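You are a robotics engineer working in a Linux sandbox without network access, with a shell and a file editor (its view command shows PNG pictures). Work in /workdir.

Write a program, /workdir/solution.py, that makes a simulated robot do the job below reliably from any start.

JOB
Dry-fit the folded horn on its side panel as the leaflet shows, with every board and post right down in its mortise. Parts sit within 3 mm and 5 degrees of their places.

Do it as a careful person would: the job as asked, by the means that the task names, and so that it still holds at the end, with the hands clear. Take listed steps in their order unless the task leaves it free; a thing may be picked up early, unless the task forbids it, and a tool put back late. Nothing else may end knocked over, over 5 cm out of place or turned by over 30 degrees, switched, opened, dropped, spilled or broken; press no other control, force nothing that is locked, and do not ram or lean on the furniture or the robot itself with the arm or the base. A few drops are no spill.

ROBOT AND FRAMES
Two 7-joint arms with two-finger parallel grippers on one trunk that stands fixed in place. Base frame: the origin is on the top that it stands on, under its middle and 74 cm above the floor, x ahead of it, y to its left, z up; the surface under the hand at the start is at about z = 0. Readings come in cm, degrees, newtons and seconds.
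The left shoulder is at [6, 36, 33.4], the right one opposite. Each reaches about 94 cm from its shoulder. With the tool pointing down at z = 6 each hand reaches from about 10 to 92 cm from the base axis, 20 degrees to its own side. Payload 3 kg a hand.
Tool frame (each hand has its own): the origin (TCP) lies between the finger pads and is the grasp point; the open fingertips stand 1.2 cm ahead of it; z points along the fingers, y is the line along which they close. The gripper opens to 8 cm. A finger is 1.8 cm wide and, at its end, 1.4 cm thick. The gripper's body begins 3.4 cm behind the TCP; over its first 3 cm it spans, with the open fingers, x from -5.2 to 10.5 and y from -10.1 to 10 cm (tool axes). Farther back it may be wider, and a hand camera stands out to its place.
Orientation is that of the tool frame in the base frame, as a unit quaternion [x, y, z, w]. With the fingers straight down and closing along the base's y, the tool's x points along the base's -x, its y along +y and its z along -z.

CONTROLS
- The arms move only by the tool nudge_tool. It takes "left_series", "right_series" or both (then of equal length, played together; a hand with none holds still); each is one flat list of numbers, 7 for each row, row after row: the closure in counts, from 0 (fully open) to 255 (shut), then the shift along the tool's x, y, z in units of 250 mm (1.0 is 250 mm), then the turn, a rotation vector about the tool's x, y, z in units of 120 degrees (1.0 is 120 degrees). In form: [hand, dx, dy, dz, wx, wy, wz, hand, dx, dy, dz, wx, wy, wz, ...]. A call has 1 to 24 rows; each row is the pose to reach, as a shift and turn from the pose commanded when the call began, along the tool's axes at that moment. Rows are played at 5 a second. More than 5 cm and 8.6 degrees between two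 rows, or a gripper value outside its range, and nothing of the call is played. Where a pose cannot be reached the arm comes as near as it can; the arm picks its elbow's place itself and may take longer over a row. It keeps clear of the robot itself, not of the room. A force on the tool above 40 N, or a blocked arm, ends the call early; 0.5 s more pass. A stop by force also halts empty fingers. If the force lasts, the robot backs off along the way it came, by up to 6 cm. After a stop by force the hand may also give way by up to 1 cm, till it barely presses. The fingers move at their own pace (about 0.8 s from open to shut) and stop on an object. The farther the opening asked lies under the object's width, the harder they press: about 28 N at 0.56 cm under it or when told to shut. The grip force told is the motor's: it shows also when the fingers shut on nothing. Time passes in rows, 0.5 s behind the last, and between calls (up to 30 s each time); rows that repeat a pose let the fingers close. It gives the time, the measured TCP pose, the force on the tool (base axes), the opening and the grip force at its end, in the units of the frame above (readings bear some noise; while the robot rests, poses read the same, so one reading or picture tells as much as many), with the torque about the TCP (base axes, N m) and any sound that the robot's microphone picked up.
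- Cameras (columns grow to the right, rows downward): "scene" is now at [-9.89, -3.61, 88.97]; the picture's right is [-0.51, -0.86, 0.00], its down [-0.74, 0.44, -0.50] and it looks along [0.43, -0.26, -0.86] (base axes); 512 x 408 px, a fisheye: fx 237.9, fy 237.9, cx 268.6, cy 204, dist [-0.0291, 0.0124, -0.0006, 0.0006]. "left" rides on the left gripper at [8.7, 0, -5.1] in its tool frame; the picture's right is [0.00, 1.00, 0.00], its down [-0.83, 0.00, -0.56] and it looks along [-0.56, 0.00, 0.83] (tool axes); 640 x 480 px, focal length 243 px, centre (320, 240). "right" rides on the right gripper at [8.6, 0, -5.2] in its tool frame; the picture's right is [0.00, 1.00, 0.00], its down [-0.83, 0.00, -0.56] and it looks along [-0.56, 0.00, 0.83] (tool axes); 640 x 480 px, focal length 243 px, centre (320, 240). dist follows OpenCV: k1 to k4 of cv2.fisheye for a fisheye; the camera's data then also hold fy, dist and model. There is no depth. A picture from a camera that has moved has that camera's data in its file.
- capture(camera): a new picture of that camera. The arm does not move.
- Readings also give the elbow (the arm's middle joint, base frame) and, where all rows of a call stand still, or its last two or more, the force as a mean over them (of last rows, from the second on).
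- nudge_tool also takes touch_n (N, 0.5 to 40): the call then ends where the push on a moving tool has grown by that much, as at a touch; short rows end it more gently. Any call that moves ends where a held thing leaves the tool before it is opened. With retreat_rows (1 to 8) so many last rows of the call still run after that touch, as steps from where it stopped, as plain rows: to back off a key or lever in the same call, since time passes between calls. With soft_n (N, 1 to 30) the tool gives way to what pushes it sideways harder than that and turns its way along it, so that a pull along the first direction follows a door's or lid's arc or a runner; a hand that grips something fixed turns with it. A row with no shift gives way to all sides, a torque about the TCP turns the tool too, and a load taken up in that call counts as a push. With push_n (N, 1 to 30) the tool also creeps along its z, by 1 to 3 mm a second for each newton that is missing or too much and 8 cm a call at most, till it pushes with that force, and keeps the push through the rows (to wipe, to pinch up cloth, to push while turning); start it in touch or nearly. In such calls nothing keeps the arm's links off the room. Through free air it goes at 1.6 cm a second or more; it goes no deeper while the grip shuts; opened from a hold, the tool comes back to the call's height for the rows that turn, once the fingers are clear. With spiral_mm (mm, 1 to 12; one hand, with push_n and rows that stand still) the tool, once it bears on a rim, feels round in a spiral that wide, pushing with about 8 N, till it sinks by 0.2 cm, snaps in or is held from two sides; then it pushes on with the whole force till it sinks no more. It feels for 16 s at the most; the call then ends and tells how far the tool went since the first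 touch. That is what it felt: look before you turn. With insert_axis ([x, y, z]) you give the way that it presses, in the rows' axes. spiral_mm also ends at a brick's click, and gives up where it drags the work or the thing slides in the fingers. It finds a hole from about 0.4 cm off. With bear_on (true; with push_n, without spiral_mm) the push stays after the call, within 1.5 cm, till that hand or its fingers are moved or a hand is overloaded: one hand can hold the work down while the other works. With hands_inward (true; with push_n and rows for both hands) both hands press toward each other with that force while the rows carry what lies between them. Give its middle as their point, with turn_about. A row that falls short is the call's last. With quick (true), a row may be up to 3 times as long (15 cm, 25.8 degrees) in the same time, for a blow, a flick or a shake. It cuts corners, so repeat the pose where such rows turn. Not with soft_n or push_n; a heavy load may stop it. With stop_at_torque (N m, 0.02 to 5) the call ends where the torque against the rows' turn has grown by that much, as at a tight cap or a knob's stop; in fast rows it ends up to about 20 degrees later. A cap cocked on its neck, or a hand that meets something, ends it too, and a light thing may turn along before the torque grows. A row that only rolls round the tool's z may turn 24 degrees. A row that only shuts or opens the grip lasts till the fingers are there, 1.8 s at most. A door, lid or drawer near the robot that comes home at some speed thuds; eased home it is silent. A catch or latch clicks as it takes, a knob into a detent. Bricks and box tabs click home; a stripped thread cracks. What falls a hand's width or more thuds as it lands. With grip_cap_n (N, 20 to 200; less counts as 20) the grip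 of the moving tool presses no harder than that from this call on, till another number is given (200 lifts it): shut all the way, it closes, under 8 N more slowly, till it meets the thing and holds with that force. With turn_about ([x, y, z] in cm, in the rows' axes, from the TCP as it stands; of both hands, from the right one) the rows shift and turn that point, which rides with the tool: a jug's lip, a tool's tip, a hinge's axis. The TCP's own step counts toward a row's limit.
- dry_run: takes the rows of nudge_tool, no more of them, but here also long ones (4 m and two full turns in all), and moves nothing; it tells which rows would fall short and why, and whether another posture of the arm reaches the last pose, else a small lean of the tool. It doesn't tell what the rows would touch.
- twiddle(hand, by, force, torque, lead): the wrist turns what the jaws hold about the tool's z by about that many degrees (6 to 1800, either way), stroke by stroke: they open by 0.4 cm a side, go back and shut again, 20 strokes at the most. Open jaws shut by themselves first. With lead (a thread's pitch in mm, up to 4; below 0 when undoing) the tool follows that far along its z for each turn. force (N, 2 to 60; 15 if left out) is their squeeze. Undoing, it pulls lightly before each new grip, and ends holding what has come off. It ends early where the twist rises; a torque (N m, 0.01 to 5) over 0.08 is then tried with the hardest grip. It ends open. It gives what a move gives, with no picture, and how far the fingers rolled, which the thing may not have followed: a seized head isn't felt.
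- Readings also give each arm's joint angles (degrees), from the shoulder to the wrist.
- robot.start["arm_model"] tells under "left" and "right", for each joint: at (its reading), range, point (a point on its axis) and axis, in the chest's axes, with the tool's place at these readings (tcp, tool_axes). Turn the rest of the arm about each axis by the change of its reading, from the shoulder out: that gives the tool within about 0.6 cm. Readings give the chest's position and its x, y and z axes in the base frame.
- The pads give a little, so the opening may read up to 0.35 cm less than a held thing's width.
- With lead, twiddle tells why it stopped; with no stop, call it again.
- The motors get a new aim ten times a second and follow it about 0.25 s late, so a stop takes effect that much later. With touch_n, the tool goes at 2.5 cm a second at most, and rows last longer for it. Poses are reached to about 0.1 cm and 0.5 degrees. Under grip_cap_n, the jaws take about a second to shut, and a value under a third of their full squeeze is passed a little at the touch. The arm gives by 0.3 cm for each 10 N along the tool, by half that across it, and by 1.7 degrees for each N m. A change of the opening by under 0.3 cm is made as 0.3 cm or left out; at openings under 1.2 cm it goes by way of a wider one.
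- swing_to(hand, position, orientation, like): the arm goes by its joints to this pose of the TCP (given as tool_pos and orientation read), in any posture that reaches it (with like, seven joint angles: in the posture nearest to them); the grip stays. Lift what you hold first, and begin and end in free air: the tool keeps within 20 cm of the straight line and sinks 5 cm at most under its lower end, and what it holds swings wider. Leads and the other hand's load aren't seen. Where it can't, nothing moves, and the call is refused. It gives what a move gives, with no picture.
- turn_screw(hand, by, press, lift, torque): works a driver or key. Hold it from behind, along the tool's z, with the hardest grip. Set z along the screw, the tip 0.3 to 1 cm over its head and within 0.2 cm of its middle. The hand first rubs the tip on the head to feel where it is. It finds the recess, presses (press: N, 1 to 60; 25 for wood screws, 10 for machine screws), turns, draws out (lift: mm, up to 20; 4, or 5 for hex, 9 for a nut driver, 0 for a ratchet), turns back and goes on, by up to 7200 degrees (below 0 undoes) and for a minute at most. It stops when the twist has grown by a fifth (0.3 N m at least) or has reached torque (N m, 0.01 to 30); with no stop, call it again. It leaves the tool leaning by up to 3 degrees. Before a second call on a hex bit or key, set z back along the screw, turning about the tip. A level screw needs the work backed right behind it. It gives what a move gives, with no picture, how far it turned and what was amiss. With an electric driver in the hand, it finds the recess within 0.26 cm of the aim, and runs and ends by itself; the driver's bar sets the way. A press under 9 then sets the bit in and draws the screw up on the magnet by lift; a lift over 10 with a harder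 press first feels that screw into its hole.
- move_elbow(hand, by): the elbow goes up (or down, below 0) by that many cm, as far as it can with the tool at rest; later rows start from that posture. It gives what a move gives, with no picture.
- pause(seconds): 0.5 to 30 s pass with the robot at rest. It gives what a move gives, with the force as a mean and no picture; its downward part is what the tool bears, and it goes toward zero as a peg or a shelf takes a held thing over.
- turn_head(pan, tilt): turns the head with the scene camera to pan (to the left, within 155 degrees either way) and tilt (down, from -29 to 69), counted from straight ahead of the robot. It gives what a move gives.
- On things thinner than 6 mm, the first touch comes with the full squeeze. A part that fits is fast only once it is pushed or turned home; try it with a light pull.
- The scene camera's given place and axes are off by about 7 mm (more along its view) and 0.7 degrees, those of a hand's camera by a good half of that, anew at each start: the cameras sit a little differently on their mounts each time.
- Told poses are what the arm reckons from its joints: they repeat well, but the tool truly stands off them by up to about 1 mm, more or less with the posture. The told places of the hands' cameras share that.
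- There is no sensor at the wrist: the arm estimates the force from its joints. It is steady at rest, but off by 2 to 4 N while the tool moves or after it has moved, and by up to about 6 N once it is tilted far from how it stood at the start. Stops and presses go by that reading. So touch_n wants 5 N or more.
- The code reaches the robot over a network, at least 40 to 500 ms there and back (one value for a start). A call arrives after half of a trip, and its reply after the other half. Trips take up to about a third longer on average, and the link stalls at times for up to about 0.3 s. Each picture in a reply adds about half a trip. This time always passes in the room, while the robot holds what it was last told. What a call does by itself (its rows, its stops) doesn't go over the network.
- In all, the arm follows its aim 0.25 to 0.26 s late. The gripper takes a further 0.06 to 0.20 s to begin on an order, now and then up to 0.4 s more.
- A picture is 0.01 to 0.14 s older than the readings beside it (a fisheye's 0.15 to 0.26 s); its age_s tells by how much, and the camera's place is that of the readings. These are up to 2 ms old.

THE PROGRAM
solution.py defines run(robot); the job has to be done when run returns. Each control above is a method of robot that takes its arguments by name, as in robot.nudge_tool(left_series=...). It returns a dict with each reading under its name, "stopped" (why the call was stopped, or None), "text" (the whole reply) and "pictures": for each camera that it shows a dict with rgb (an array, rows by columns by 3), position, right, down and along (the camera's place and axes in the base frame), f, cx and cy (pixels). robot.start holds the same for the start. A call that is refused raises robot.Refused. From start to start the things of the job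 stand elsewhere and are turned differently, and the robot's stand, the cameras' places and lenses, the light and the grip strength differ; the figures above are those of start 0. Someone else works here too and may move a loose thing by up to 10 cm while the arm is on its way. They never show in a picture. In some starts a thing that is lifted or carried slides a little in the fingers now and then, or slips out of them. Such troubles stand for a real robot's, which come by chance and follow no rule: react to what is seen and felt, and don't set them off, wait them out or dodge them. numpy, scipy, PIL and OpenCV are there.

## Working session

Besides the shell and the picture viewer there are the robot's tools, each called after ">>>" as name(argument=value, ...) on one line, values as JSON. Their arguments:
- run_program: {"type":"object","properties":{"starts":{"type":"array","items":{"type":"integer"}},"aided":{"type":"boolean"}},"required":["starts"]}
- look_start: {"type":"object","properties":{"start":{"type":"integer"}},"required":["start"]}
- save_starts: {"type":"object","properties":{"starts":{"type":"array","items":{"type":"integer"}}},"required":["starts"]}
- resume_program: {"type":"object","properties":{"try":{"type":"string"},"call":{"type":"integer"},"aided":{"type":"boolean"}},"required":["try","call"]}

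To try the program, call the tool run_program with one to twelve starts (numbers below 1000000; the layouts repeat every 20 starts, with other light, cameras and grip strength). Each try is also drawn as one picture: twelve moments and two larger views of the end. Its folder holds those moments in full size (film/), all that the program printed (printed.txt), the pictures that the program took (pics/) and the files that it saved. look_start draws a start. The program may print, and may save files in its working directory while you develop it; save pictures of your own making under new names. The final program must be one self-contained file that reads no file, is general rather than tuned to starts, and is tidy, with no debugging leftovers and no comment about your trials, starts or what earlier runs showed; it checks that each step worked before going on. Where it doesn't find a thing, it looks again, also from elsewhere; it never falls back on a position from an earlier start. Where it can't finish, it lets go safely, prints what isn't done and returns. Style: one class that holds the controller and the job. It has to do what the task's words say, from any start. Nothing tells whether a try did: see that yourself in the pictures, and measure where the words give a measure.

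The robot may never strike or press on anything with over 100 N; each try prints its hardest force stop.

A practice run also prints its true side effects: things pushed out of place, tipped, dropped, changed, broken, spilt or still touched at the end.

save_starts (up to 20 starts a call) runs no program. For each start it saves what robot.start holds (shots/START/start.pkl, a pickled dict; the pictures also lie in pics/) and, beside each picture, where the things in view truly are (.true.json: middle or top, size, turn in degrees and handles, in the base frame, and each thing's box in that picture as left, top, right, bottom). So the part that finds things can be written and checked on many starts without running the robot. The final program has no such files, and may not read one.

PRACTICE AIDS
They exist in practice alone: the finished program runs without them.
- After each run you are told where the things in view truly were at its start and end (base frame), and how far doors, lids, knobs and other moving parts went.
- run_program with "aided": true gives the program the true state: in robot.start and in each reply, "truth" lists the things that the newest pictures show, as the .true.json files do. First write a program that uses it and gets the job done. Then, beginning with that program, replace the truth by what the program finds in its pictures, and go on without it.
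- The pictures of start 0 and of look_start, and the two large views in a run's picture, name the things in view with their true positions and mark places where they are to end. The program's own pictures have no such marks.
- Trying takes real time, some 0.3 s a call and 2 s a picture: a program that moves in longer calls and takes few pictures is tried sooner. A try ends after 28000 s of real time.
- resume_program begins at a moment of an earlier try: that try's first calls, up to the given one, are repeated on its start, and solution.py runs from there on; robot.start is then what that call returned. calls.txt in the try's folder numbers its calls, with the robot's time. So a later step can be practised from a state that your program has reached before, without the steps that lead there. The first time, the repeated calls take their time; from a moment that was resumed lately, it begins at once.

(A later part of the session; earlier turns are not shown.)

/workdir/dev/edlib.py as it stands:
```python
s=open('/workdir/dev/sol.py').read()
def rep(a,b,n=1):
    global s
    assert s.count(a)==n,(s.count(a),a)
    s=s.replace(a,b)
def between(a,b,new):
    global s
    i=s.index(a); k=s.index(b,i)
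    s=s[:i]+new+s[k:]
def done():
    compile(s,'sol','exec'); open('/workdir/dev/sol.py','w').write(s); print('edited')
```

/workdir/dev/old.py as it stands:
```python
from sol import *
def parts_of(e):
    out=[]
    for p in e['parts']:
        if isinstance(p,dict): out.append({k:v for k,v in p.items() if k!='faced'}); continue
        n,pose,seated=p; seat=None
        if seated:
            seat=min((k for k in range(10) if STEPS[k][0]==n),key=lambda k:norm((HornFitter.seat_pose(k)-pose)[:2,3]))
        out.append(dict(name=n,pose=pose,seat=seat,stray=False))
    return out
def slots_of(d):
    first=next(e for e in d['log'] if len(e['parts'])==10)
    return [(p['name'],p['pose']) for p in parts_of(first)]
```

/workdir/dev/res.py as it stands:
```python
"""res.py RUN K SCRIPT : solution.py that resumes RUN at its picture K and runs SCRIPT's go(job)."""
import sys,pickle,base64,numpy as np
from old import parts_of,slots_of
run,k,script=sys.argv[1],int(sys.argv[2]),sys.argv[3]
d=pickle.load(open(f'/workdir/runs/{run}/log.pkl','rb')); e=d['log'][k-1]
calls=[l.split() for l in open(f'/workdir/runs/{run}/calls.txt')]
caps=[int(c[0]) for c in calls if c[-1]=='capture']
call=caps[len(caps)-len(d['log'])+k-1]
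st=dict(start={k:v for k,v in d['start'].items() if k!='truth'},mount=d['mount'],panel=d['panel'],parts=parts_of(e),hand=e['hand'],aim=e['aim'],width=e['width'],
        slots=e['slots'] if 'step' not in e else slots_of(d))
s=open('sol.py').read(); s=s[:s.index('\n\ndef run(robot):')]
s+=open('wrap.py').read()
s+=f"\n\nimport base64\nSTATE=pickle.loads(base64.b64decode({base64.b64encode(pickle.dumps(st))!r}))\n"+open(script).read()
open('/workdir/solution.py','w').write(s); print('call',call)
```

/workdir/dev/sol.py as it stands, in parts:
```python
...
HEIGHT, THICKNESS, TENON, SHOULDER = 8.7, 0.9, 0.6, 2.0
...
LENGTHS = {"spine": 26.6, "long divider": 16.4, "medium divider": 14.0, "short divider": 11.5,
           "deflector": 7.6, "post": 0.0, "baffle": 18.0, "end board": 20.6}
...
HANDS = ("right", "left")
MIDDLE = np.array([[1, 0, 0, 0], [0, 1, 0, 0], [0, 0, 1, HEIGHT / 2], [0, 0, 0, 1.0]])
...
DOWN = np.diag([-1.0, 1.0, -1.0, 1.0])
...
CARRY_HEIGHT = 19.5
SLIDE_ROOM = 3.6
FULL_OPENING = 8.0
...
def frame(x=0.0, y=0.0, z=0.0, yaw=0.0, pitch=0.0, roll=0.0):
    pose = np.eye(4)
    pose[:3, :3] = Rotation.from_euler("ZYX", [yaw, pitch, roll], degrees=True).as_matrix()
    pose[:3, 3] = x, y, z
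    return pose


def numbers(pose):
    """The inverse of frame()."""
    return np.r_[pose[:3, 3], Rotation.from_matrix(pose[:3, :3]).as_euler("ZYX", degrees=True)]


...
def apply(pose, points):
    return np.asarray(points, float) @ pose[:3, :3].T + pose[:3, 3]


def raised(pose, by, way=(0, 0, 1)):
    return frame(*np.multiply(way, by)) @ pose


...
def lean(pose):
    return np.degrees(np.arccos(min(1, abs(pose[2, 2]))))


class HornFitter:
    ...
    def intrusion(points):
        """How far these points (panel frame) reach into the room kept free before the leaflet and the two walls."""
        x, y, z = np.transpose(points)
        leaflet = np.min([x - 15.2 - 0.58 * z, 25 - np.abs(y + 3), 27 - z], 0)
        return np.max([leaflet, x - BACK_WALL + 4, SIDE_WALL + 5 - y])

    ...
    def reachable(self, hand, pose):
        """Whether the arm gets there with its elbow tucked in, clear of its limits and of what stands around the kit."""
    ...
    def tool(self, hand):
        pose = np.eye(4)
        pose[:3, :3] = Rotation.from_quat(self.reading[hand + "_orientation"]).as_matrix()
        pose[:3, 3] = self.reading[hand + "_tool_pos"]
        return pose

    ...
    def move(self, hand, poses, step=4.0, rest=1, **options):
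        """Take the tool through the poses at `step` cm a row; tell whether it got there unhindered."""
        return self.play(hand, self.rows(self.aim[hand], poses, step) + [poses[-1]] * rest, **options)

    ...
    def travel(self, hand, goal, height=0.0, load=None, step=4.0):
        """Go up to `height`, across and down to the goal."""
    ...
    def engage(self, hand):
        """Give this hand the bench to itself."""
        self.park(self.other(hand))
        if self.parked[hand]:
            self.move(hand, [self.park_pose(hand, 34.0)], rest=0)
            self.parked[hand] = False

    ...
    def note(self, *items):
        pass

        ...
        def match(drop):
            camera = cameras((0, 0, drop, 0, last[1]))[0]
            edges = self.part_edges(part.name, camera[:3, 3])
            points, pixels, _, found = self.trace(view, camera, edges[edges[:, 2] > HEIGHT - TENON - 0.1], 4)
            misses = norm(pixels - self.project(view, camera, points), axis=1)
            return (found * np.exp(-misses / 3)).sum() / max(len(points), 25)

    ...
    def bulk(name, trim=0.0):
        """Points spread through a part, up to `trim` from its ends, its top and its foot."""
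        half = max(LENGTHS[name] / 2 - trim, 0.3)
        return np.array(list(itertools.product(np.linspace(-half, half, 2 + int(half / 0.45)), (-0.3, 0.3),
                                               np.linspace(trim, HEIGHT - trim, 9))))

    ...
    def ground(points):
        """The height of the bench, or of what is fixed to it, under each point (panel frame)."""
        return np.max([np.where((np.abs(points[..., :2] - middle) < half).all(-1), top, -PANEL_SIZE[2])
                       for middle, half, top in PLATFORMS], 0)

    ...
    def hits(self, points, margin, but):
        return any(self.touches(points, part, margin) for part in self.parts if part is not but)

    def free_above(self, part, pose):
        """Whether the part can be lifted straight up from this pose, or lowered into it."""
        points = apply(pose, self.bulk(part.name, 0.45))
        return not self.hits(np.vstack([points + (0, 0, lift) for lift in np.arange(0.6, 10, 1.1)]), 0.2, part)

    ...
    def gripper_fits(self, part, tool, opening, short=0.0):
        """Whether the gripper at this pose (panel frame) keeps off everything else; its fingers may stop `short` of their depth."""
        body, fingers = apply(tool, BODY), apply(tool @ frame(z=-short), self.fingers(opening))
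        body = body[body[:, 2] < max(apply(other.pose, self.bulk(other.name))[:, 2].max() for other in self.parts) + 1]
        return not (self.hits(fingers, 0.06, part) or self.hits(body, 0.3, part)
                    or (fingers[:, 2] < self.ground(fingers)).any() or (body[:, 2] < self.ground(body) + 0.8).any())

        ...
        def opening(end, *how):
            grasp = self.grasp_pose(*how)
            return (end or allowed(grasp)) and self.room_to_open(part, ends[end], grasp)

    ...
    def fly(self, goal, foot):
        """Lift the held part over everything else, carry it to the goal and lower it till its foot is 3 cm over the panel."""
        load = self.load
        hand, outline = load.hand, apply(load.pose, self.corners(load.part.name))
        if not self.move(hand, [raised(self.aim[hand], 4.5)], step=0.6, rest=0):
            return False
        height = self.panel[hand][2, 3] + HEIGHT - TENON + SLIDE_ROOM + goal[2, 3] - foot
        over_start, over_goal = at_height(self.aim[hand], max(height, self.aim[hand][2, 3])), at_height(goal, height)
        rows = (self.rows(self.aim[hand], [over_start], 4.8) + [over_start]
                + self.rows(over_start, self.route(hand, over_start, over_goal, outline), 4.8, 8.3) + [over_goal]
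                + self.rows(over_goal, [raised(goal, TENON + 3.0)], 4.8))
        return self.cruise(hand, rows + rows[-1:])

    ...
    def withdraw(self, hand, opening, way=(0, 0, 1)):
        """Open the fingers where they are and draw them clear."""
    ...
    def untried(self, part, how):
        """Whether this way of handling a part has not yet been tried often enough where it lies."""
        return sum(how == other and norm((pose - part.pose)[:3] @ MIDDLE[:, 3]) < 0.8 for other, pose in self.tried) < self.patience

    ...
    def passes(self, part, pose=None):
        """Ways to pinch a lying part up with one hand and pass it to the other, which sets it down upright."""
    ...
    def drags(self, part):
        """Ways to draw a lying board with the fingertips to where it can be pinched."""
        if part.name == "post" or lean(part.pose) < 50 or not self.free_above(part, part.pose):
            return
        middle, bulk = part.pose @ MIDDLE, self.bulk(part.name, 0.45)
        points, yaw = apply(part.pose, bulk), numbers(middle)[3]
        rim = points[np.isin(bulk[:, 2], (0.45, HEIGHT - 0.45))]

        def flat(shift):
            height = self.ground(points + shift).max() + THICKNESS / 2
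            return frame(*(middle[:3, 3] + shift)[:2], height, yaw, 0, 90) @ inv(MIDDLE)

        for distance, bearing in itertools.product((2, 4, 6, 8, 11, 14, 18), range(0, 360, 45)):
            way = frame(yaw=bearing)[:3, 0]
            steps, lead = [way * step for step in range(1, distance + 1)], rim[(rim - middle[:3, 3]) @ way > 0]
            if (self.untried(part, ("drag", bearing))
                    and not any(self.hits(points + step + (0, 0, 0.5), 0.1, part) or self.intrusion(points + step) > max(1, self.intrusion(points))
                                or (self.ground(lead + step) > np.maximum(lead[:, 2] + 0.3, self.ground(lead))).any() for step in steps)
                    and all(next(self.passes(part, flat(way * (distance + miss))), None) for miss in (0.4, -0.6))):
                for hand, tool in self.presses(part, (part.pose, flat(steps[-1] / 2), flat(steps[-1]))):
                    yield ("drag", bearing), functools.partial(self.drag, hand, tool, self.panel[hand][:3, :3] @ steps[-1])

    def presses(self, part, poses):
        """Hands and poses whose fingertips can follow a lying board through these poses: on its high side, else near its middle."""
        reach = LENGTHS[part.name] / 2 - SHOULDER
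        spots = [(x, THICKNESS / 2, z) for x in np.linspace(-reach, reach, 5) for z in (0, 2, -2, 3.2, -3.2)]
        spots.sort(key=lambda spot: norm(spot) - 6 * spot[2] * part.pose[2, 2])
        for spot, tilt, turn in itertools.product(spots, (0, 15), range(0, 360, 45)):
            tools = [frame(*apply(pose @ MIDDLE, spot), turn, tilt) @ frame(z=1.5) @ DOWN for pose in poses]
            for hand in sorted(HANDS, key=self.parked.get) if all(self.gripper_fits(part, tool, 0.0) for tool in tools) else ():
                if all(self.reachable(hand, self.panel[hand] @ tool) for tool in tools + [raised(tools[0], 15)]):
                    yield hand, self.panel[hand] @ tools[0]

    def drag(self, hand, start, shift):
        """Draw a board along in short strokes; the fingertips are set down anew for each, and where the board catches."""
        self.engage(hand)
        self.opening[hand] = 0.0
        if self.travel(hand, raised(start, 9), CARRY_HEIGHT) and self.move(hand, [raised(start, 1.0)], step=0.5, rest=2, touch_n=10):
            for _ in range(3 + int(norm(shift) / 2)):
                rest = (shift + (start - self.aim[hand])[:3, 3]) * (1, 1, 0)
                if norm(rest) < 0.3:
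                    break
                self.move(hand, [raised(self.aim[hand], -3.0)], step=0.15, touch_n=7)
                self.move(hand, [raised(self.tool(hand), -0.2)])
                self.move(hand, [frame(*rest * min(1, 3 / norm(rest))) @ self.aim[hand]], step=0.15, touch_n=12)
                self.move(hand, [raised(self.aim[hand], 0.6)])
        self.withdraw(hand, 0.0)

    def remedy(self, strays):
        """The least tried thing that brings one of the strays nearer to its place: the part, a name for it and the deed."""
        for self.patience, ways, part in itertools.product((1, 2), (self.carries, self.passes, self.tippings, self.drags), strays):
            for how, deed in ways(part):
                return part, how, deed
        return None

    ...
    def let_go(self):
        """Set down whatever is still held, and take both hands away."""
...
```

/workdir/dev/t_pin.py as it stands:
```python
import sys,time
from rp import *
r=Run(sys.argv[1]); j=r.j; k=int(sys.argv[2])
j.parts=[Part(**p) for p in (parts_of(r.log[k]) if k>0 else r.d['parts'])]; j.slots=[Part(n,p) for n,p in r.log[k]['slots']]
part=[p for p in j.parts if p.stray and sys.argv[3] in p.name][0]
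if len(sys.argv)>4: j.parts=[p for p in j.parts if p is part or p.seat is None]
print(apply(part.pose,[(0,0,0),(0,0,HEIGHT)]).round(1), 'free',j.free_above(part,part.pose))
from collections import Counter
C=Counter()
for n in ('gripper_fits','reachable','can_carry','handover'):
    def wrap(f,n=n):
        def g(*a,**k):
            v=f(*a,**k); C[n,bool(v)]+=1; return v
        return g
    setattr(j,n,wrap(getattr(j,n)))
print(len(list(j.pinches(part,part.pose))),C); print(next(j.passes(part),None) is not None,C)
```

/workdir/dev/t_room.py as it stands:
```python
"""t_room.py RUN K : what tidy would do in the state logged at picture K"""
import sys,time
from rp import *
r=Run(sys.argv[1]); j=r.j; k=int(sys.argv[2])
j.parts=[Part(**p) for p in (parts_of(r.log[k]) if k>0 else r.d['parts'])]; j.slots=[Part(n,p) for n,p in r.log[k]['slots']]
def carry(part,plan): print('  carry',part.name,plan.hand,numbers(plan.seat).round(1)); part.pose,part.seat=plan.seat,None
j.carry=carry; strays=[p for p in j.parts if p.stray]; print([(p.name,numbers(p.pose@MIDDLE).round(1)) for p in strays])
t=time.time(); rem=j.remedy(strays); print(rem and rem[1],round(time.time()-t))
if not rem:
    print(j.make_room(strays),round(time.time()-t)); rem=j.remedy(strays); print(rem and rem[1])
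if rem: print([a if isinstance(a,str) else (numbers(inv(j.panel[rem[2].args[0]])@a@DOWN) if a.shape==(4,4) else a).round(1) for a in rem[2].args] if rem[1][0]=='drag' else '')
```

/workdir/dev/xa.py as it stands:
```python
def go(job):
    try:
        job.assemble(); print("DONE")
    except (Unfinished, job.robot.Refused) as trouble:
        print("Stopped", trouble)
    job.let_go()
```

View /workdir/pics/a.png

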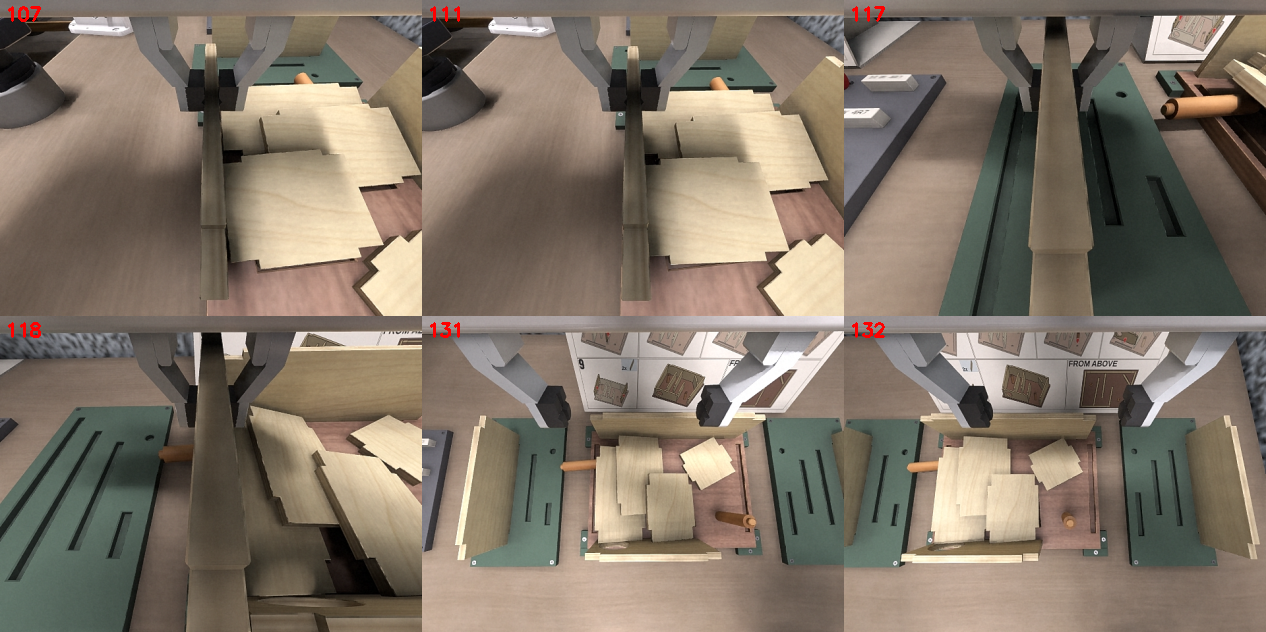

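```bash
cd /workdir/dev; python3 - <<'EOF'
import re,glob,numpy as np,collections
S=[];SL=[]
for f in sorted(glob.glob('/workdir/runs/0[123]*/notes.txt')):
    name=None
    for l in open(f):
        m=re.match(r'\[\d+s #(\d+)\] plan (\D+?) (left|right)',l)
        if m: name=m[2]
        m=re.match(r'\[\d+s #(\d+)\] mortise \[(.*)\] ([\d.]+)',l)
        if m: S.append((float(m[3]),f.split('/')[-2],int(m[1]),name))
        m=re.match(r'\[\d+s #(\d+)\] SLID (.*) \[(.*)\]',l)
        if m: SL.append(float(m[3].split()[2]))
A=np.array([s[0] for s in S]); print(len(A),np.histogram(A,np.arange(0,1.01,0.1))[0]); print([s for s in S if s[0]<0.6])
print(sorted(SL))
EOF
python3 t_pin.py 035_start76 138 short; python3 t_pin.py 035_start76 138 short bare; python3 t_pin.py 035_start76 138 defl;  python3 t_pin.py 035_start76 138 defl bare
```

```text
363 [ 37   1   2   1   2  10   8  43 154 105]
[(0.0, '022_start56', 494, 'baffle'), (0.0, '022_start56', 500, 'end board'), (0.0, '022_start57', 179, 'end board'), (0.0, '022_start57', 185, 'end board'), (0.57, '022_start58', 251, 'baffle'), (0.0, '022_start58', 277, 'end board'), (0.0, '022_start58', 283, 'end board'), (0.0, '022_start59', 147, 'end board'), (0.28, '022_start59', 153, 'end board'), (0.0, '029_start60', 107, 'end board'), (0.0, '029_start60', 113, 'end board'), (0.0, '029_start62', 278, 'end board'), (0.0, '029_start62', 284, 'end board'), (0.0, '029_start63', 91, 'baffle'), (0.0, '029_start63', 97, 'end board'), (0.0, '029_start63', 103, 'end board'), (0.0, '029_start64', 83, 'end board'), (0.57, '029_start64', 89, 'end board'), (0.0, '030_start66', 92, 'end board'), (0.57, '030_start67', 95, 'baffle'), (0.0, '030_start67', 107, 'end board'), (0.47, '030_start67', 113, 'end board'), (0.0, '030_start68', 110, 'end board'),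 (0.57, '030_start68', 127, 'end board'), (0.0, '030_start69', 116, 'baffle'), (0.0, '030_start69', 122, 'end board'), (0.0, '030_start69', 128, 'end board'), (0.59, '030_start70', 110, 'medium divider'), (0.0, '030_start70', 141, 'baffle'), (0.0, '030_start70', 147, 'end board'), (0.0, '030_start70', 153, 'end board'), (0.28, '030_start73', 106, 'baffle'), (0.0, '030_start73', 125, 'end board'), (0.0, '030_start73', 131, 'end board'), (0.0, '035_start74', 166, 'end board'), (0.12, '035_start74', 172, 'end board'), (0.53, '035_start75', 70, 'baffle'), (0.03, '035_start76', 108, 'baffle'), (0.0, '035_start76', 118, 'end board'), (0.35, '035_start77', 134, 'baffle'), (0.0, '035_start77', 140, 'end board'), (0.03, '035_start77', 146, 'end board'), (0.0, '035_start78', 112, 'end board'), (0.0, '035_start78', 118, 'end board'), (0.57, '035_start78', 151, 'end board'), (0.0, '035_start79', 111, 'end board'), (0.45, '035_start79', 117, 'end board'), (0.0, '035_start80', 217, 'end board'), (0.53, '035_start80', 225, 'end board'), (0.0, '035_start81', 215, 'end board'), (0.0, '035_start81', 238, 'end board'), (0.53, '035_start81', 255, 'end board')]
[-3.68, -3.4, -3.35, -3.35, -3.33, -3.31, -3.28, -2.56, -2.51, -2.46, -2.34, -2.22, -2.2, -1.84, -1.56, -1.35, -1.34, -1.3, -1.25, -1.16, -0.91, -0.9, -0.86, -0.83, -0.72, -0.52, 0.42, 0.51, 0.53, 0.58, 0.62, 0.68, 0.84, 0.87, 0.95, 1.02, 1.19]
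[[-3.4 -3.9  0.3]
 [-3.7  4.6  2.3]] free True
0 Counter({('gripper_fits', False): 40})
False Counter({('gripper_fits', False): 80})
[[-3.4 -3.9  0.3]
 [-3.7  4.6  2.3]] free True
70 Counter({('reachable', True): 640, ('can_carry', True): 70, ('gripper_fits', False): 28, ('reachable', False): 24, ('gripper_fits', True): 12, ('can_carry', False): 2})
True Counter({('reachable', True): 1008, ('can_carry', True): 78, ('reachable', False): 33, ('gripper_fits', False): 28, ('gripper_fits', True): 16, ('handover', False): 6, ('can_carry', False): 2, ('handover', True): 1})
[[  6.3 -11.    0.5]
 [  2.3  -3.2   0.5]] free True
0 Counter({('gripper_fits', False): 50})
False Counter({('gripper_fits', False): 100})
[[  6.3 -11.    0.5]
 [  2.3  -3.2   0.5]] free True
200 Counter({('reachable', True): 1820, ('can_carry', True): 200, ('reachable', False): 37, ('gripper_fits', True): 26, ('gripper_fits', False): 24, ('can_carry', False): 2})
True Counter({('reachable', True): 2308, ('can_carry', True): 248, ('handover', False): 46, ('reachable', False): 41, ('gripper_fits', True): 34, ('gripper_fits', False): 28, ('can_carry', False): 2, ('handover', True): 1})
```

```bash
cd /workdir/dev; cat > xe.py <<'EOF'
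def go(job):
    hand = "right"
    job.engage(hand)
    P = job.panel[hand]
    def spine():
        t = [t for t in job.robot.capture(camera=hand)["truth"] if t["name"] == "spine board"]
        return t and (apply(inv(P), t[0]["centre"]).round(2), t[0]["tilt"], t[0]["yaw"])
    def say(tag):
        job.note(tag, numbers(inv(P) @ job.tool(hand) @ DOWN)[:3], np.array(job.reading[hand + "_wrist_force"]), (job.reading["stopped"] or "")[-60:-30], spine())
    job.opening[hand] = 0.0
    for x in (13.9, 10.7):
        start = P @ frame(x, 0, 3.6) @ DOWN
        job.travel(hand, raised(start, 5), CARRY_HEIGHT)
        job.move(hand, [start], step=0.5, rest=2); say("above")
        job.move(hand, [raised(start, -3)], step=0.15, touch_n=6); say("touch")
        job.move(hand, [raised(job.tool(hand), -0.15)], rest=2); say("press")
        for k in range(9):
            job.move(hand, [frame(-0.3, 0, 0.04 * (x > 12)) @ job.aim[hand]], step=0.1, rest=2); say("drag")
        job.move(hand, [raised(job.aim[hand], 4)], step=0.3, rest=2); say("up")
    job.let_go()
EOF
python3 res.py 035_start75 217 xe.py
```

```text
call 850
```

>>> resume_program(try="035_start75", call=850, aided=true)

```text
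start 75: the program ran to its end; ended at 1433 s after 56 calls; force stops 20, the hardest at 40 N; side effects: none; picture: runs/036_start75/film.png
truly, at the start (base frame, cm): spine board middle [29.0, 11.4, 5.0], turned 0.0 degrees; long divider middle [29.0, 4.2, 5.0], turned 0.0 degrees; medium divider middle [29.0, -48.2, 5.0], turned 0.0 degrees; short divider middle [24.0, -44.6, 5.0], turned 0.0 degrees; deflector board middle [24.0, 0.6, 5.0], turned 0.0 degrees; baffle board middle [29.0, -51.8, 5.0], turned 0.0 degrees; end board middle [29.0, 7.8, 5.0], turned 0.0 degrees; end board middle [29.0, -55.4, 5.0], turned 0.0 degrees; beech brace post middle [36.0, 0.6, 5.0], turned 90.0 degrees; beech brace post middle [36.0, -44.6, 5.0], turned 90.0 degrees; leaflet middle [53.7, -24.9, 13.3], turned -89.0 degrees; ceramic resistor middle [37.5, 26.0, 1.5], turned -90.0 degrees; mortised side panel middle [29.0, -22.0, 0.8], turned -90.0 degrees; ceramic resistor middle [31.8, 26.0, 1.5], turned -90.0 degrees; terminal plug middle [26.1, 26.0, 1.7], turned -90.0 degrees; red capacitor middle [37.6, 34.0, 2.5], turned -90.0 degrees
truly, at the end (base frame, cm): spine board middle [41.5, -21.9, 1.5], turned 90.0 degrees; long divider middle [28.9, 4.2, 5.0], turned 0.0 degrees; medium divider middle [28.9, -48.2, 5.0], turned 0.0 degrees; short divider middle [24.1, -44.6, 5.0], turned 0.0 degrees; deflector board middle [24.1, 0.6, 5.0], turned 0.0 degrees; baffle board middle [28.9, -51.8, 5.0], turned 0.0 degrees; end board middle [29.0, 7.8, 5.0], turned 0.0 degrees; end board middle [29.0, -55.4, 5.0], turned 0.0 degrees; beech brace post middle [36.0, 0.6, 5.0], turned 91.0 degrees; beech brace post middle [36.0, -44.6, 5.0], turned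 89.0 degrees; leaflet middle [53.8, 57.0, 13.3], turned -90.0 degrees; crossover board middle [29.0, 57.0, 2.7], turned -90.0 degrees; large copper coil middle [37.0, 79.0, 1.3], turned 90.0 degrees
```

```bash
cd /workdir/dev; cat ../runs/036_start75/notes.txt | grep -v STOP | sed 's/^\[[0-9]*s #0\]//; s/array//' | tr -s ' ' | cut -c1-140
```

```text
 above [13.94 -0.06 3.61] [-0.1 0.8 -0.4] (([12.47, 0.19, 0.02]), 105, 90.0)
 touch [13.97 -0.07 1.59] [-0.4 1. 1.9] ose now lies on the row's line (([12.47, 0.19, 0.02]), 105, 90.0)
 press [14. -0.07 1.58] [ 0. -0.3 -0.9] after the stop); the commande (([12.47, 0.19, 0.02]), 105, 90.0)
 drag [13.72 -0.1 1.64] [ 0. -0.6 -0.6] (([12.47, 0.19, 0.02]), 105, 90.0)
 drag [13.42 -0.03 1.7 ] [-5.3 -1.5 17.5] (([12.47, 0.19, 0.02]), 105, 90.0)
 drag [13.13 -0.07 1.81] [-0.9 0.5 0.5] (([12.47, 0.19, 0.02]), 105, 90.0)
 drag [12.86 -0.06 1.86] [-0.7 0.4 5. ] (([12.47, 0.19, 0.02]), 105, 90.0)
 drag [12.81 -0.06 1.88] [-2.5 0. 0.4] after the stop); the commande (([12.47, 0.19, 0.02]), 105, 90.0)
 drag [12.56 -0.08 1.92] [-0.4 0. -0.4] (([12.47, 0.19, 0.02]), 105, 90.0)
 drag [12.2 -0.07 2.02] [-0.4 0.3 1.2] after the stop); the commande (([12.47, 0.19, 0.02]), 105, 90.0)
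 drag [11.94 -0.05 2.1 ] [-0.6 1.7 1.5] after the stop); the commande (([12.47, 0.19, 0.02]), 105, 90.0)
 drag [11.64 -0.09 2.16] [-0.9 -0.5 1.3] (([12.47, 0.09, 0.02]), 105, 90.0)
 up [11.63 -0.09 2.19] [-1.3 0.1 1.5] after the stop); the commande (([12.47, 0.09, 0.02]), 105, 90.0)
 above [10.68 0.04 3.58] [-1.1 0. -1.1] (([12.47, 0.09, 0.02]), 105, 90.0)
 touch [10.67 0.04 2.32] [-1.4 0.6 -0.3] ose now lies on the row's line (([12.47, 0.09, 0.22]), 99, 90.0)
 press [10.64 0.05 2.22] [-1.9 0.6 1.7] (([12.57, 0.09, 0.32]), 94, 90.0)
 drag [10.4 0. 2.17] [ 1.7 -0.2 0.9] (([12.47, 0.09, 0.42]), 91, 90.0)
 drag [10.04 0.02 2.17] [-0.8 0.6 1.6] (([12.27, 0.19, 0.42]), 91, 90.0)
 drag [ 9.8 -0.02 2.15] [-0.5 0.8 0.3] (([12.17, 0.09, 0.42]), 91, 90.0)
 drag [9.5 0.08 2.21] [-1.8 1.3 -0.3] (([12.17, 0.19, 0.42]), 91, 90.0)
 drag [ 9.26 -0. 2.18] [-1. 0.4 1.3] (([12.17, 0.09, 0.42]), 91, 90.0)
 drag [8.9 0.03 2.14] [-0.7 0.1 0.3] (([12.07, 0.19, 0.42]), 90, 90.0)
 drag [8.58 0.01 2.17] [-1.5 -0.6 0.8] (([12.07, 0.19, 0.42]), 91, 90.0)
 drag [8.34 0.06 2.2 ] [-0.7 1.6 -0.2] (([12.07, 0.19, 0.42]), 91, 90.0)
 drag [8.02 0.08 2.17] [-1.4 1.3 0.5] (([11.97, 0.09, 0.42]), 90, 90.0)
 up [8.03 0.03 6.14] [-0.1 1.4 -2.9] (([12.47, 0.09, 0.02]), 105, 90.0)
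```

```bash
cd /workdir/dev; python3 - <<'EOF'
s=open('xe.py').read()
a=s.index("    for x in (13.9"); b=s.index("    job.let_go")
s=s[:a]+'''    for x, z in ((10.7, 1.95), (10.7, 1.7), (11.2, 1.9)):
        start = P @ frame(x, 0, 3.6) @ DOWN
        job.travel(hand, raised(start, 5), CARRY_HEIGHT)
        job.move(hand, [start], step=0.5, rest=2); say("above")
        job.move(hand, [raised(start, z - 3.6)], step=0.1, rest=2); say("press")
        for k in range(7):
            job.move(hand, [frame(-0.6, 0, 0) @ job.aim[hand]], step=0.15, rest=2); say("drag")
        job.move(hand, [raised(job.aim[hand], 4)], step=0.3, rest=2); say("up")
'''+s[b:]
s=s.replace('(job.reading["stopped"] or "")[-60:-30]','bool(job.reading["stopped"])')
open('xe.py','w').write(s)
EOF
python3 res.py 035_start75 217 xe.py
```

```text
call 850
```

>>> resume_program(try="035_start75", call=850, aided=true)

```text
start 75: the program ran to its end; ended at 1456 s after 65 calls; force stops 1, the hardest at 40 N; side effects: none; picture: runs/037_start75/film.png
truly, at the start (base frame, cm): spine board middle [29.0, 11.4, 5.0], turned 0.0 degrees; long divider middle [29.0, 4.2, 5.0], turned 0.0 degrees; medium divider middle [29.0, -48.2, 5.0], turned 0.0 degrees; short divider middle [24.0, -44.6, 5.0], turned 0.0 degrees; deflector board middle [24.0, 0.6, 5.0], turned 0.0 degrees; baffle board middle [29.0, -51.8, 5.0], turned 0.0 degrees; end board middle [29.0, 7.8, 5.0], turned 0.0 degrees; end board middle [29.0, -55.4, 5.0], turned 0.0 degrees; beech brace post middle [36.0, 0.6, 5.0], turned 90.0 degrees; beech brace post middle [36.0, -44.6, 5.0], turned 90.0 degrees; leaflet middle [53.7, -24.9, 13.3], turned -89.0 degrees; ceramic resistor middle [37.5, 26.0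, 1.5], turned -90.0 degrees; mortised side panel middle [29.0, -22.0, 0.8], turned -90.0 degrees; ceramic resistor middle [31.8, 26.0, 1.5], turned -90.0 degrees; terminal plug middle [26.1, 26.0, 1.7], turned -90.0 degrees; red capacitor middle [37.6, 34.0, 2.5], turned -90.0 degrees
truly, at the end (base frame, cm): spine board middle [41.5, -21.7, 1.5], turned 90.0 degrees; long divider middle [28.9, 4.2, 5.0], turned 0.0 degrees; medium divider middle [28.9, -48.2, 5.0], turned 0.0 degrees; short divider middle [24.1, -44.6, 5.0], turned 0.0 degrees; deflector board middle [24.1, 0.6, 5.0], turned 0.0 degrees; baffle board middle [28.9, -51.8, 5.0], turned 0.0 degrees; end board middle [29.0, 7.8, 5.0], turned 0.0 degrees; end board middle [29.0, -55.4, 5.0], turned 0.0 degrees; beech brace post middle [36.0, 0.6, 5.0], turned 91.0 degrees; beech brace post middle [36.0, -44.6, 5.0], turned 89.0 degrees; leaflet middle [53.8, 57.0, 13.3], turned -90.0 degrees; crossover board middle [29.0, 57.0, 2.7], turned -90.0 degrees; large copper coil middle [37.0, 79.0, 1.3], turned 90.0 degrees
```

```bash
cd /workdir/dev; cat ../runs/037_start75/notes.txt | grep -v STOP | sed 's/^\[[0-9]*s #0\]//; s/array//' | tr -s ' ' | cut -c1-140
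```

```text
 above [10.76 -0.07 3.59] [ 0.1 0.9 -0.5] False (([12.47, 0.19, 0.02]), 105, 90.0)
 press [10.71 -0.02 2.15] [-2.1 0.1 6.4] False (([12.57, 0.19, 0.42]), 90, 90.0)
 drag [10.28 -0.04 2.15] [0.7 0.6 4.1] False (([12.17, 0.19, 0.42]), 90, 90.0)
 drag [ 9.7 -0.07 2.14] [ 2.4 -0.2 4.6] False (([11.77, 0.19, 0.42]), 90, 89.0)
 drag [ 9.16 -0.03 2.14] [ 3. -1.1 5.8] False (([11.77, 0.19, 0.42]), 90, 89.0)
 drag [ 8.51 -0.06 2.13] [ 4.3 -1.5 3.7] False (([11.77, 0.19, 0.42]), 90, 89.0)
 drag [ 7.96 -0.04 2.13] [3.9 0.2 5.5] False (([11.77, 0.19, 0.42]), 90, 89.0)
 drag [ 7.29 -0.11 2.14] [ 3. -1.1 6.1] False (([11.77, 0.19, 0.42]), 90, 89.0)
 drag [ 6.65 -0.05 2.13] [2.2 0.8 5.7] False (([11.47, 0.09, 0.42]), 90, 87.0)
 up [ 6.53 -0.08 5.93] [-1. 0. -0.7] False (([12.27, 0.09, 0.12]), 105, 89.0)
 above [10.74 -0.03 3.59] [-0.7 1.7 0.3] False (([12.47, 0.19, 0.02]), 105, 90.0)
 press [10.73 -0.04 2.15] [-3.4 -1.3 13.2] False (([12.57, 0.09, 0.42]), 90, 90.0)
 drag [10.49 0.02 2.14] [ 4.3 -0.9 11.8] False (([12.37, 0.19, 0.42]), 90, 89.0)
 drag [ 9.84 -0.01 2.14] [ 4. -0.6 13.1] False (([11.67, 0.19, 0.42]), 90, 91.0)
 drag [9.29 0.02 2.14] [ 4. 0.7 13.3] False (([11.17, 0.29, 0.42]), 90, 92.0)
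 drag [ 8.64 -0.07 2.14] [ 3.8 -0.8 11.9] False (([11.17, 0.29, 0.42]), 90, 92.0)
 drag [ 8.26 -0.04 2.16] [ 9.1 -1.4 11.4] False (([11.17, 0.29, 0.42]), 90, 91.0)
 drag [ 7.5 -0.07 2.14] [ 5.8 -3.3 12.4] False (([11.17, 0.29, 0.42]), 90, 91.0)
 drag [ 7.07 -0.07 2.13] [ 8.6 -1.2 10.5] False (([11.17, 0.29, 0.52]), 89, 91.0)
 up [ 6.55 -0.09 5.67] [ 0.3 -0.1 -1.3] False (([12.37, 0.19, 0.02]), 105, 90.0)
 above [11.25 -0.07 3.57] [-1.2 0.8 -0.6] False (([12.47, 0.19, 0.02]), 105, 90.0)
 press [11.33 0.03 2.27] [ 0.3 0.2 -0.9] True (([12.47, 0.29, 0.02]), 105, 90.0)
 drag [10.69 -0.03 2.25] [-5. 0.3 11.4] False (([12.57, 0.19, 0.22]), 97, 90.0)
 drag [10.14 0.02 2.31] [-0.3 0. 1.2] False (([12.57, 0.19, 0.22]), 96, 90.0)
 drag [ 9.49 -0.05 2.28] [-1. -0.1 1.2] False (([12.37, 0.19, 0.42]), 93, 90.0)
 drag [ 8.93 -0.04 2.2 ] [-0.8 1.2 -0.6] False (([12.27, 0.19, 0.42]), 92, 90.0)
 drag [ 8.35 -0.06 2.27] [-0.1 0.5 0.3] False (([12.27, 0.19, 0.42]), 93, 90.0)
 drag [ 7.77 -0.06 2.31] [-1.3 1.3 -0.7] False (([12.27, 0.19, 0.42]), 93, 90.0)
 drag [ 7.12 -0.05 2.27] [-1.4 1.4 0.3] False (([12.27, 0.19, 0.42]), 93, 90.0)
 up [ 7.13 -0.02 6.23] [-0.3 1.1 -0.8] False (([12.47, 0.29, 0.02]), 105, 90.0)
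```

```bash
cd /workdir/dev; python3 - <<'EOF'
s=open('xe.py').read()
a=s.index("    for x, z in (("); b=s.index("    job.let_go")
s=s[:a]+'''    for x, z, d, step in ((10.6, 1.85, -4, 1.5), (7.5, 1.85, -4, 1.5), (3.5, 1.85, -4, 1.5), (0.5, 1.85, 4, 0.5), (4.5, 1.85, -4, 0.5), (0.5, 1.85, 4, 4), (4.5, 1.85, -4, 4)):
        start = P @ frame(x, 0, 3.6) @ DOWN
        job.travel(hand, raised(start, 3))
        job.move(hand, [start], step=0.5, rest=2)
        job.move(hand, [raised(start, z - 3.6)], step=0.1, rest=2); say("press")
        job.move(hand, [frame(d, 0, 0) @ job.aim[hand]], step=step, rest=2); say("drag")
        job.move(hand, [raised(job.aim[hand], 4)], step=0.5, rest=2); say("up")
'''+s[b:]
open('xe.py','w').write(s)
EOF
python3 res.py 035_start75 217 xe.py
```

```text
call 850
```

>>> resume_program(try="035_start75", call=850, aided=true)

```text
start 75: the program ran to its end; ended at 1453 s after 58 calls; force stops 1, the hardest at 40 N; side effects: none; picture: runs/038_start75/film.png
truly, at the start (base frame, cm): spine board middle [29.0, 11.4, 5.0], turned 0.0 degrees; long divider middle [29.0, 4.2, 5.0], turned 0.0 degrees; medium divider middle [29.0, -48.2, 5.0], turned 0.0 degrees; short divider middle [24.0, -44.6, 5.0], turned 0.0 degrees; deflector board middle [24.0, 0.6, 5.0], turned 0.0 degrees; baffle board middle [29.0, -51.8, 5.0], turned 0.0 degrees; end board middle [29.0, 7.8, 5.0], turned 0.0 degrees; end board middle [29.0, -55.4, 5.0], turned 0.0 degrees; beech brace post middle [36.0, 0.6, 5.0], turned 90.0 degrees; beech brace post middle [36.0, -44.6, 5.0], turned 90.0 degrees; leaflet middle [53.7, -24.9, 13.3], turned -89.0 degrees; ceramic resistor middle [37.5, 26.0, 1.5], turned -90.0 degrees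; mortised side panel middle [29.0, -22.0, 0.8], turned -90.0 degrees; ceramic resistor middle [31.8, 26.0, 1.5], turned -90.0 degrees; terminal plug middle [26.1, 26.0, 1.7], turned -90.0 degrees; red capacitor middle [37.6, 34.0, 2.5], turned -90.0 degrees
truly, at the end (base frame, cm): spine board middle [38.9, -21.2, 2.0], turned 98.0 degrees; long divider middle [28.9, 4.2, 5.0], turned 0.0 degrees; medium divider middle [28.9, -48.2, 5.0], turned 0.0 degrees; short divider middle [24.1, -44.6, 5.0], turned 0.0 degrees; deflector board middle [24.1, 0.6, 5.0], turned 0.0 degrees; baffle board middle [28.9, -51.8, 5.0], turned 0.0 degrees; end board middle [29.0, 7.8, 5.0], turned 0.0 degrees; end board middle [29.0, -55.4, 5.0], turned 0.0 degrees; beech brace post middle [36.0, 0.6, 5.0], turned 91.0 degrees; mortised side panel middle [29.0, -22.0, 0.8], turned -90.0 degrees; leaflet middle [55.4, -25.0, 13.3], turned -90.0 degrees; leaflet middle [53.8, 57.0, 13.3], turned -90.0 degrees; crossover board middle [29.0, 57.0, 2.7], turned -90.0 degrees; large copper coil middle [37.0, 79.0, 1.3], turned 90.0 degrees
[1406s #0] STOP right go right hand out of reach, approached as far as the arm can: row 5 (row 5: th
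[1407s #0] STOP right travel right hand out of reach, approached as far as the arm can: row 1 (row 1
[1431s #0] STOP right go right hand out of reach, approached as far as the arm can: row 5 (row 5: th
[1432s #0] STOP right travel right hand out of reach, approached as far as the arm can: row 1 (row 1
```

```bash
cd /workdir/dev; cat ../runs/038_start75/notes.txt | grep -v STOP | sed 's/^\[[0-9]*s #0\]//; s/array//' | tr -s ' ' | cut -c1-140
```

```text
 press [10.62 -0.06 2.14] [-3.6 -0.4 8.9] False (([12.57, 0.19, 0.42]), 90, 90.0)
 drag [ 6.84 -0.08 2.14] [ 4. -1.4 8.2] False (([10.47, 0.58, 0.42]), 90, 95.0)
 up [ 6.62 -0.09 5.83] [-1.1 -0.4 0.1] False (([10.27, 0.58, 0.52]), 90, 94.0)
 press [ 7.52 -0.08 2.16] [-3.4 -1.4 8.5] False (([10.27, 0.58, 0.42]), 90, 94.0)
 drag [ 5.94 -0.09 2.17] [-0.6 -2. -1.2] True (([9.47, 0.78, 0.52]), 90, 98.0)
 up [ 6.03 -0.1 6.18] [0. 0.2 0.3] False (([9.47, 0.78, 0.52]), 90, 98.0)
 press [ 3.57 -0.01 1.83] [-0.7 0.6 -0.1] False (([9.47, 0.78, 0.52]), 90, 98.0)
 drag [-0.4 -0.01 1.85] [-2.1 0.8 -1.9] False (([9.47, 0.78, 0.52]), 90, 98.0)
 up [-0.42 -0.01 3.84] [-1.5 -1.2 0.2] False (([9.47, 0.78, 0.52]), 90, 98.0)
 press [ 0.52 -0.01 1.85] [-1.7 0.5 0.1] False (([9.47, 0.78, 0.52]), 90, 98.0)
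 drag [4.51 0.03 1.8 ] [-1.2 1.2 0.2] False (([9.87, 0.78, 0.52]), 90, 98.0)
 up [4.55 0.03 5.78] [-0.1 -0.4 0.1] False (([9.87, 0.78, 0.52]), 90, 98.0)
 press [ 4.5 -0.03 1.86] [-2. -0.8 -0.5] False (([9.87, 0.78, 0.52]), 90, 98.0)
 drag [ 0.48 -0.01 1.85] [-2.1 -0.5 -0.7] False (([9.87, 0.78, 0.52]), 90, 98.0)
 up [ 0.46 -0.02 3.72] [-2. 0.5 -0.6] False (([9.87, 0.78, 0.52]), 90, 98.0)
 press [ 0.53 -0.05 1.88] [-1.5 0.2 -0.6] False (([9.87, 0.78, 0.52]), 90, 98.0)
 drag [ 4.56 -0.01 1.85] [-0.5 0.8 -1. ] False (([9.87, 0.78, 0.52]), 90, 98.0)
 up [4.55 0.02 5.8 ] [-1.9 0. -0.2] False (([9.87, 0.78, 0.52]), 90, 98.0)
 press [ 4.54 -0.03 1.82] [-1.8 -0.1 -0.7] False (([9.87, 0.78, 0.52]), 90, 98.0)
 drag [ 0.54 -0.02 1.87] [-0.4 1. -0.2] False (([9.87, 0.78, 0.52]), 90, 98.0)
 up [ 0.54 -0.05 3.66] [-0.9 -0.7 -0.1] False (([9.87, 0.78, 0.52]), 90, 98.0)
```

```bash
cd /workdir/dev; cat > e.py <<'EOF'
from edlib import *
between('''        for distance, bearing in itertools.product((2, 4, 6, 8, 11, 14, 18)''','''    def remedy(self, strays):''','''        for distance, bearing in itertools.product((2, 4, 6, 8, 11, 14, 18), range(0, 360, 45)):
            way = frame(yaw=bearing)[:3, 0]
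            steps, lead = [way * step for step in range(1, distance + 1)], rim[(rim - middle[:3, 3]) @ way > 0]
            hows = [("drag", bearing, trailing) for trailing in (True, False) if self.untried(part, ("drag", bearing, trailing))]
            if (hows and not any(self.hits(points + step + (0, 0, 0.5), 0.1, part) or self.intrusion(points + step) > max(1, self.intrusion(points))
                                 or (self.ground(lead + step) > np.maximum(lead[:, 2] + 0.3, self.ground(lead))).any() for step in steps)
                    and all(next(self.passes(part, flat(way * (distance + miss))), None) for miss in (0.4, -0.6))):
                for how in hows:
                    for hand, tool in self.presses(part, (part.pose, flat(steps[-1] / 2), flat(steps[-1])), way * how[2]):
                        yield how, functools.partial(self.drag, hand, tool, self.panel[hand][:3, :3] @ steps[-1])

    def presses(self, part, poses, way):
        """Hands and poses whose fingertips can follow a lying board through these poses.

        They bear on its middle or, if a way is given, as far behind as it is backed, so that its front edge doesn't catch.
        """
        middle, reach = part.pose @ MIDDLE, LENGTHS[part.name] / 2 - SHOULDER
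        spots = np.array([(x, THICKNESS / 2, z) for x in np.linspace(-reach, reach, 5) for z in np.arange(-3.2, 3.3, 0.4)])
        floors = self.ground(apply(middle, spots) - 0.3 * way)
        costs = norm(spots, axis=1) + 1.5 * spots @ middle[:3, :3].T @ way + 20 * way.any() * (floors < floors.max() - 0.35)
        for spot, tilt, turn in itertools.product(spots[costs.argsort()[:30]], (0, 15), range(0, 360, 45)):
            tools = [frame(*apply(pose @ MIDDLE, spot), turn, tilt) @ frame(z=1.5) @ DOWN for pose in poses]
            for hand in sorted(HANDS, key=self.parked.get) if all(self.gripper_fits(part, tool, 0.0) for tool in tools) else ():
                if all(self.reachable(hand, self.panel[hand] @ tool) for tool in tools + [raised(tools[0], 15)]):
                    yield hand, self.panel[hand] @ tools[0]

    def drag(self, hand, start, shift):
        self.engage(hand)
        self.opening[hand] = 0.0
        if self.travel(hand, raised(start, 9), CARRY_HEIGHT) and self.move(hand, [raised(start, 1.0)], step=0.5, rest=2, touch_n=10):
            for _ in range(2):
                self.move(hand, [raised(start, -2.5)], step=0.16, touch_n=7)
            self.move(hand, [raised(self.tool(hand), -0.3)])
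            self.move(hand, [frame(*shift) @ self.aim[hand]], step=1.2)
        self.withdraw(hand, 0.0)

''')
rep('SLIDE_ROOM = 3.6','SLIDE_ROOM = 4.5')
rep('till its foot is 3 cm over the panel','till its foot is near the panel')
rep('[raised(goal, TENON + 3.0)], 4.8))','[raised(goal, TENON + SLIDE_ROOM - 0.4)], 4.8))')
rep('''for lift in np.arange(0.6, 10, 1.1)]), 0.2, part)''','''for lift in np.arange(0.6, 10, 1.1)]), -0.03, part)''')
rep('itertools.product((1, 2), (self.carries','itertools.product((1, 2, 3), (self.carries')
done()
EOF
python3 e.py; python3 t_room.py 035_start76 138; python3 t_room.py 035_start75 218;  python3 t_room.py 035_start75 196; python3 t_room.py 030_start66 90; python3 res.py 035_start75 190 xa.py
```

```text
edited
[('short divider', array([  -3.6,    0.4,    1.3, -178.5,   -0. ,   77.1])), ('deflector', array([   4.3,   -7.1,    0.5, -152.5,   -0.1,   90.2])), ('medium divider', array([   2.1,    5.6,    1.5, -177.8,   -0. ,   75.4])), ('long divider', array([  -1.2,    9.1,    1.5, -179.7,   -0. ,   76. ])), ('post', array([  3.9,  16.9,   0.8, 179.7,   0. , 115.3]))]
('pinch', 'right', np.float64(1.0), np.float64(5.0), np.float64(-0.0), np.float64(-1.0)) 0

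[('spine', array([ 12.5,   0.2,   0. ,  90. ,   0.2, 104.6]))]
('drag', 180, True) 1
['right', array([10.7,  0.2,  2.5, -0. ,  0. ,  0. ]), array([-6.,  0.,  0.])]
[('spine', array([13.6,  0. ,  1.3, 89.6,  0.3, 77.5]))]
('drag', 180, True) 2
['left', array([10.4,  0.1,  2.5, -0. ,  0. ,  0. ]), array([-8. ,  0.1,  0. ])]
[('end board', array([ -0.1, -18. ,   0.3, 179.7,   0. ,  87.4]))]
('drag', 270, True) 4
['right', array([  4.3, -20.5,   2.1,  45. ,  15. ,   0. ]), array([-0., -8.,  0.])]
call 735
```

```bash
cd /workdir/dev; cat > e.py <<'EOF'
from edlib import *
rep('''        points = apply(pose, self.bulk(part.name, 0.45))
        return not self.hits(np.vstack([points + (0, 0, lift) for lift in np.arange(0.6, 10, 1.1)]), -0.03, part)''','''        points, margin = apply(pose, self.bulk(part.name, 0.45)), 0.2 if lean(pose) > 50 else -0.03
        return not self.hits(np.vstack([points + (0, 0, lift) for lift in np.arange(0.6, 10, 1.1)]), margin, part)''')
done()
EOF
python3 e.py; python3 t_room.py 035_start76 138 | tail -n +2; python3 res.py 035_start75 190 xa.py
```

```text
edited
None 37
MAKE ROOM baffle
  carry baffle right [ -0.1 -29.8  -0.9  -0.1   0.    0. ]
True 75
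('pinch', 'left', np.float64(-3.0), np.float64(-0.0), np.float64(1.0), np.float64(-0.0))

call 735
```

>>> resume_program(try="035_start75", call=735, aided=true)

```text
start 75: the program ran to its end; ended at 2173 s after 643 calls; force stops 1, the hardest at 40 N; side effects: none; picture: runs/039_start75/film.png
truly, at the start (base frame, cm): spine board middle [29.0, 11.4, 5.0], turned 0.0 degrees; long divider middle [29.0, 4.2, 5.0], turned 0.0 degrees; medium divider middle [29.0, -48.2, 5.0], turned 0.0 degrees; short divider middle [24.0, -44.6, 5.0], turned 0.0 degrees; deflector board middle [24.0, 0.6, 5.0], turned 0.0 degrees; baffle board middle [29.0, -51.8, 5.0], turned 0.0 degrees; end board middle [29.0, 7.8, 5.0], turned 0.0 degrees; end board middle [29.0, -55.4, 5.0], turned 0.0 degrees; beech brace post middle [36.0, 0.6, 5.0], turned 90.0 degrees; beech brace post middle [36.0, -44.6, 5.0], turned 90.0 degrees; leaflet middle [53.7, -24.9, 13.3], turned -89.0 degrees; ceramic resistor middle [37.5, 26.0, 1.5], turned -90.0 degrees; mortised side panel middle [29.0, -22.0, 0.8], turned -90.0 degrees; ceramic resistor middle [31.8, 26.0, 1.5], turned -90.0 degrees; terminal plug middle [26.1, 26.0, 1.7], turned -90.0 degrees; red capacitor middle [37.6, 34.0, 2.5], turned -90.0 degrees
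truly, at the end (base frame, cm): spine board middle [38.9, -22.0, 5.3], turned -90.0 degrees; long divider middle [27.9, -16.1, 5.3], turned 0.0 degrees; medium divider middle [31.3, -19.9, 5.3], turned 5.0 degrees; short divider middle [25.6, -25.6, 5.3], turned 5.0 degrees; deflector board middle [35.2, -32.1, 5.3], turned 45.0 degrees; baffle board middle [19.2, -17.7, 5.3], turned -90.0 degrees; end board middle [29.0, -35.9, 5.3], turned 0.0 degrees; end board middle [29.1, -8.2, 5.3], turned 0.0 degrees; beech brace post middle [23.5, -31.0, 5.3], turned 91.0 degrees; beech brace post middle [32.5, -12.1, 5.3], turned 89.0 degrees; leaflet middle [53.8, 57.0, 13.3], turned -90.0 degrees; crossover board middle [29.0, 57.0, 2.7], turned -90.0 degrees; large copper coil middle [37.0, 79.0, 1.3], turned 90.0 degrees
DONE
```

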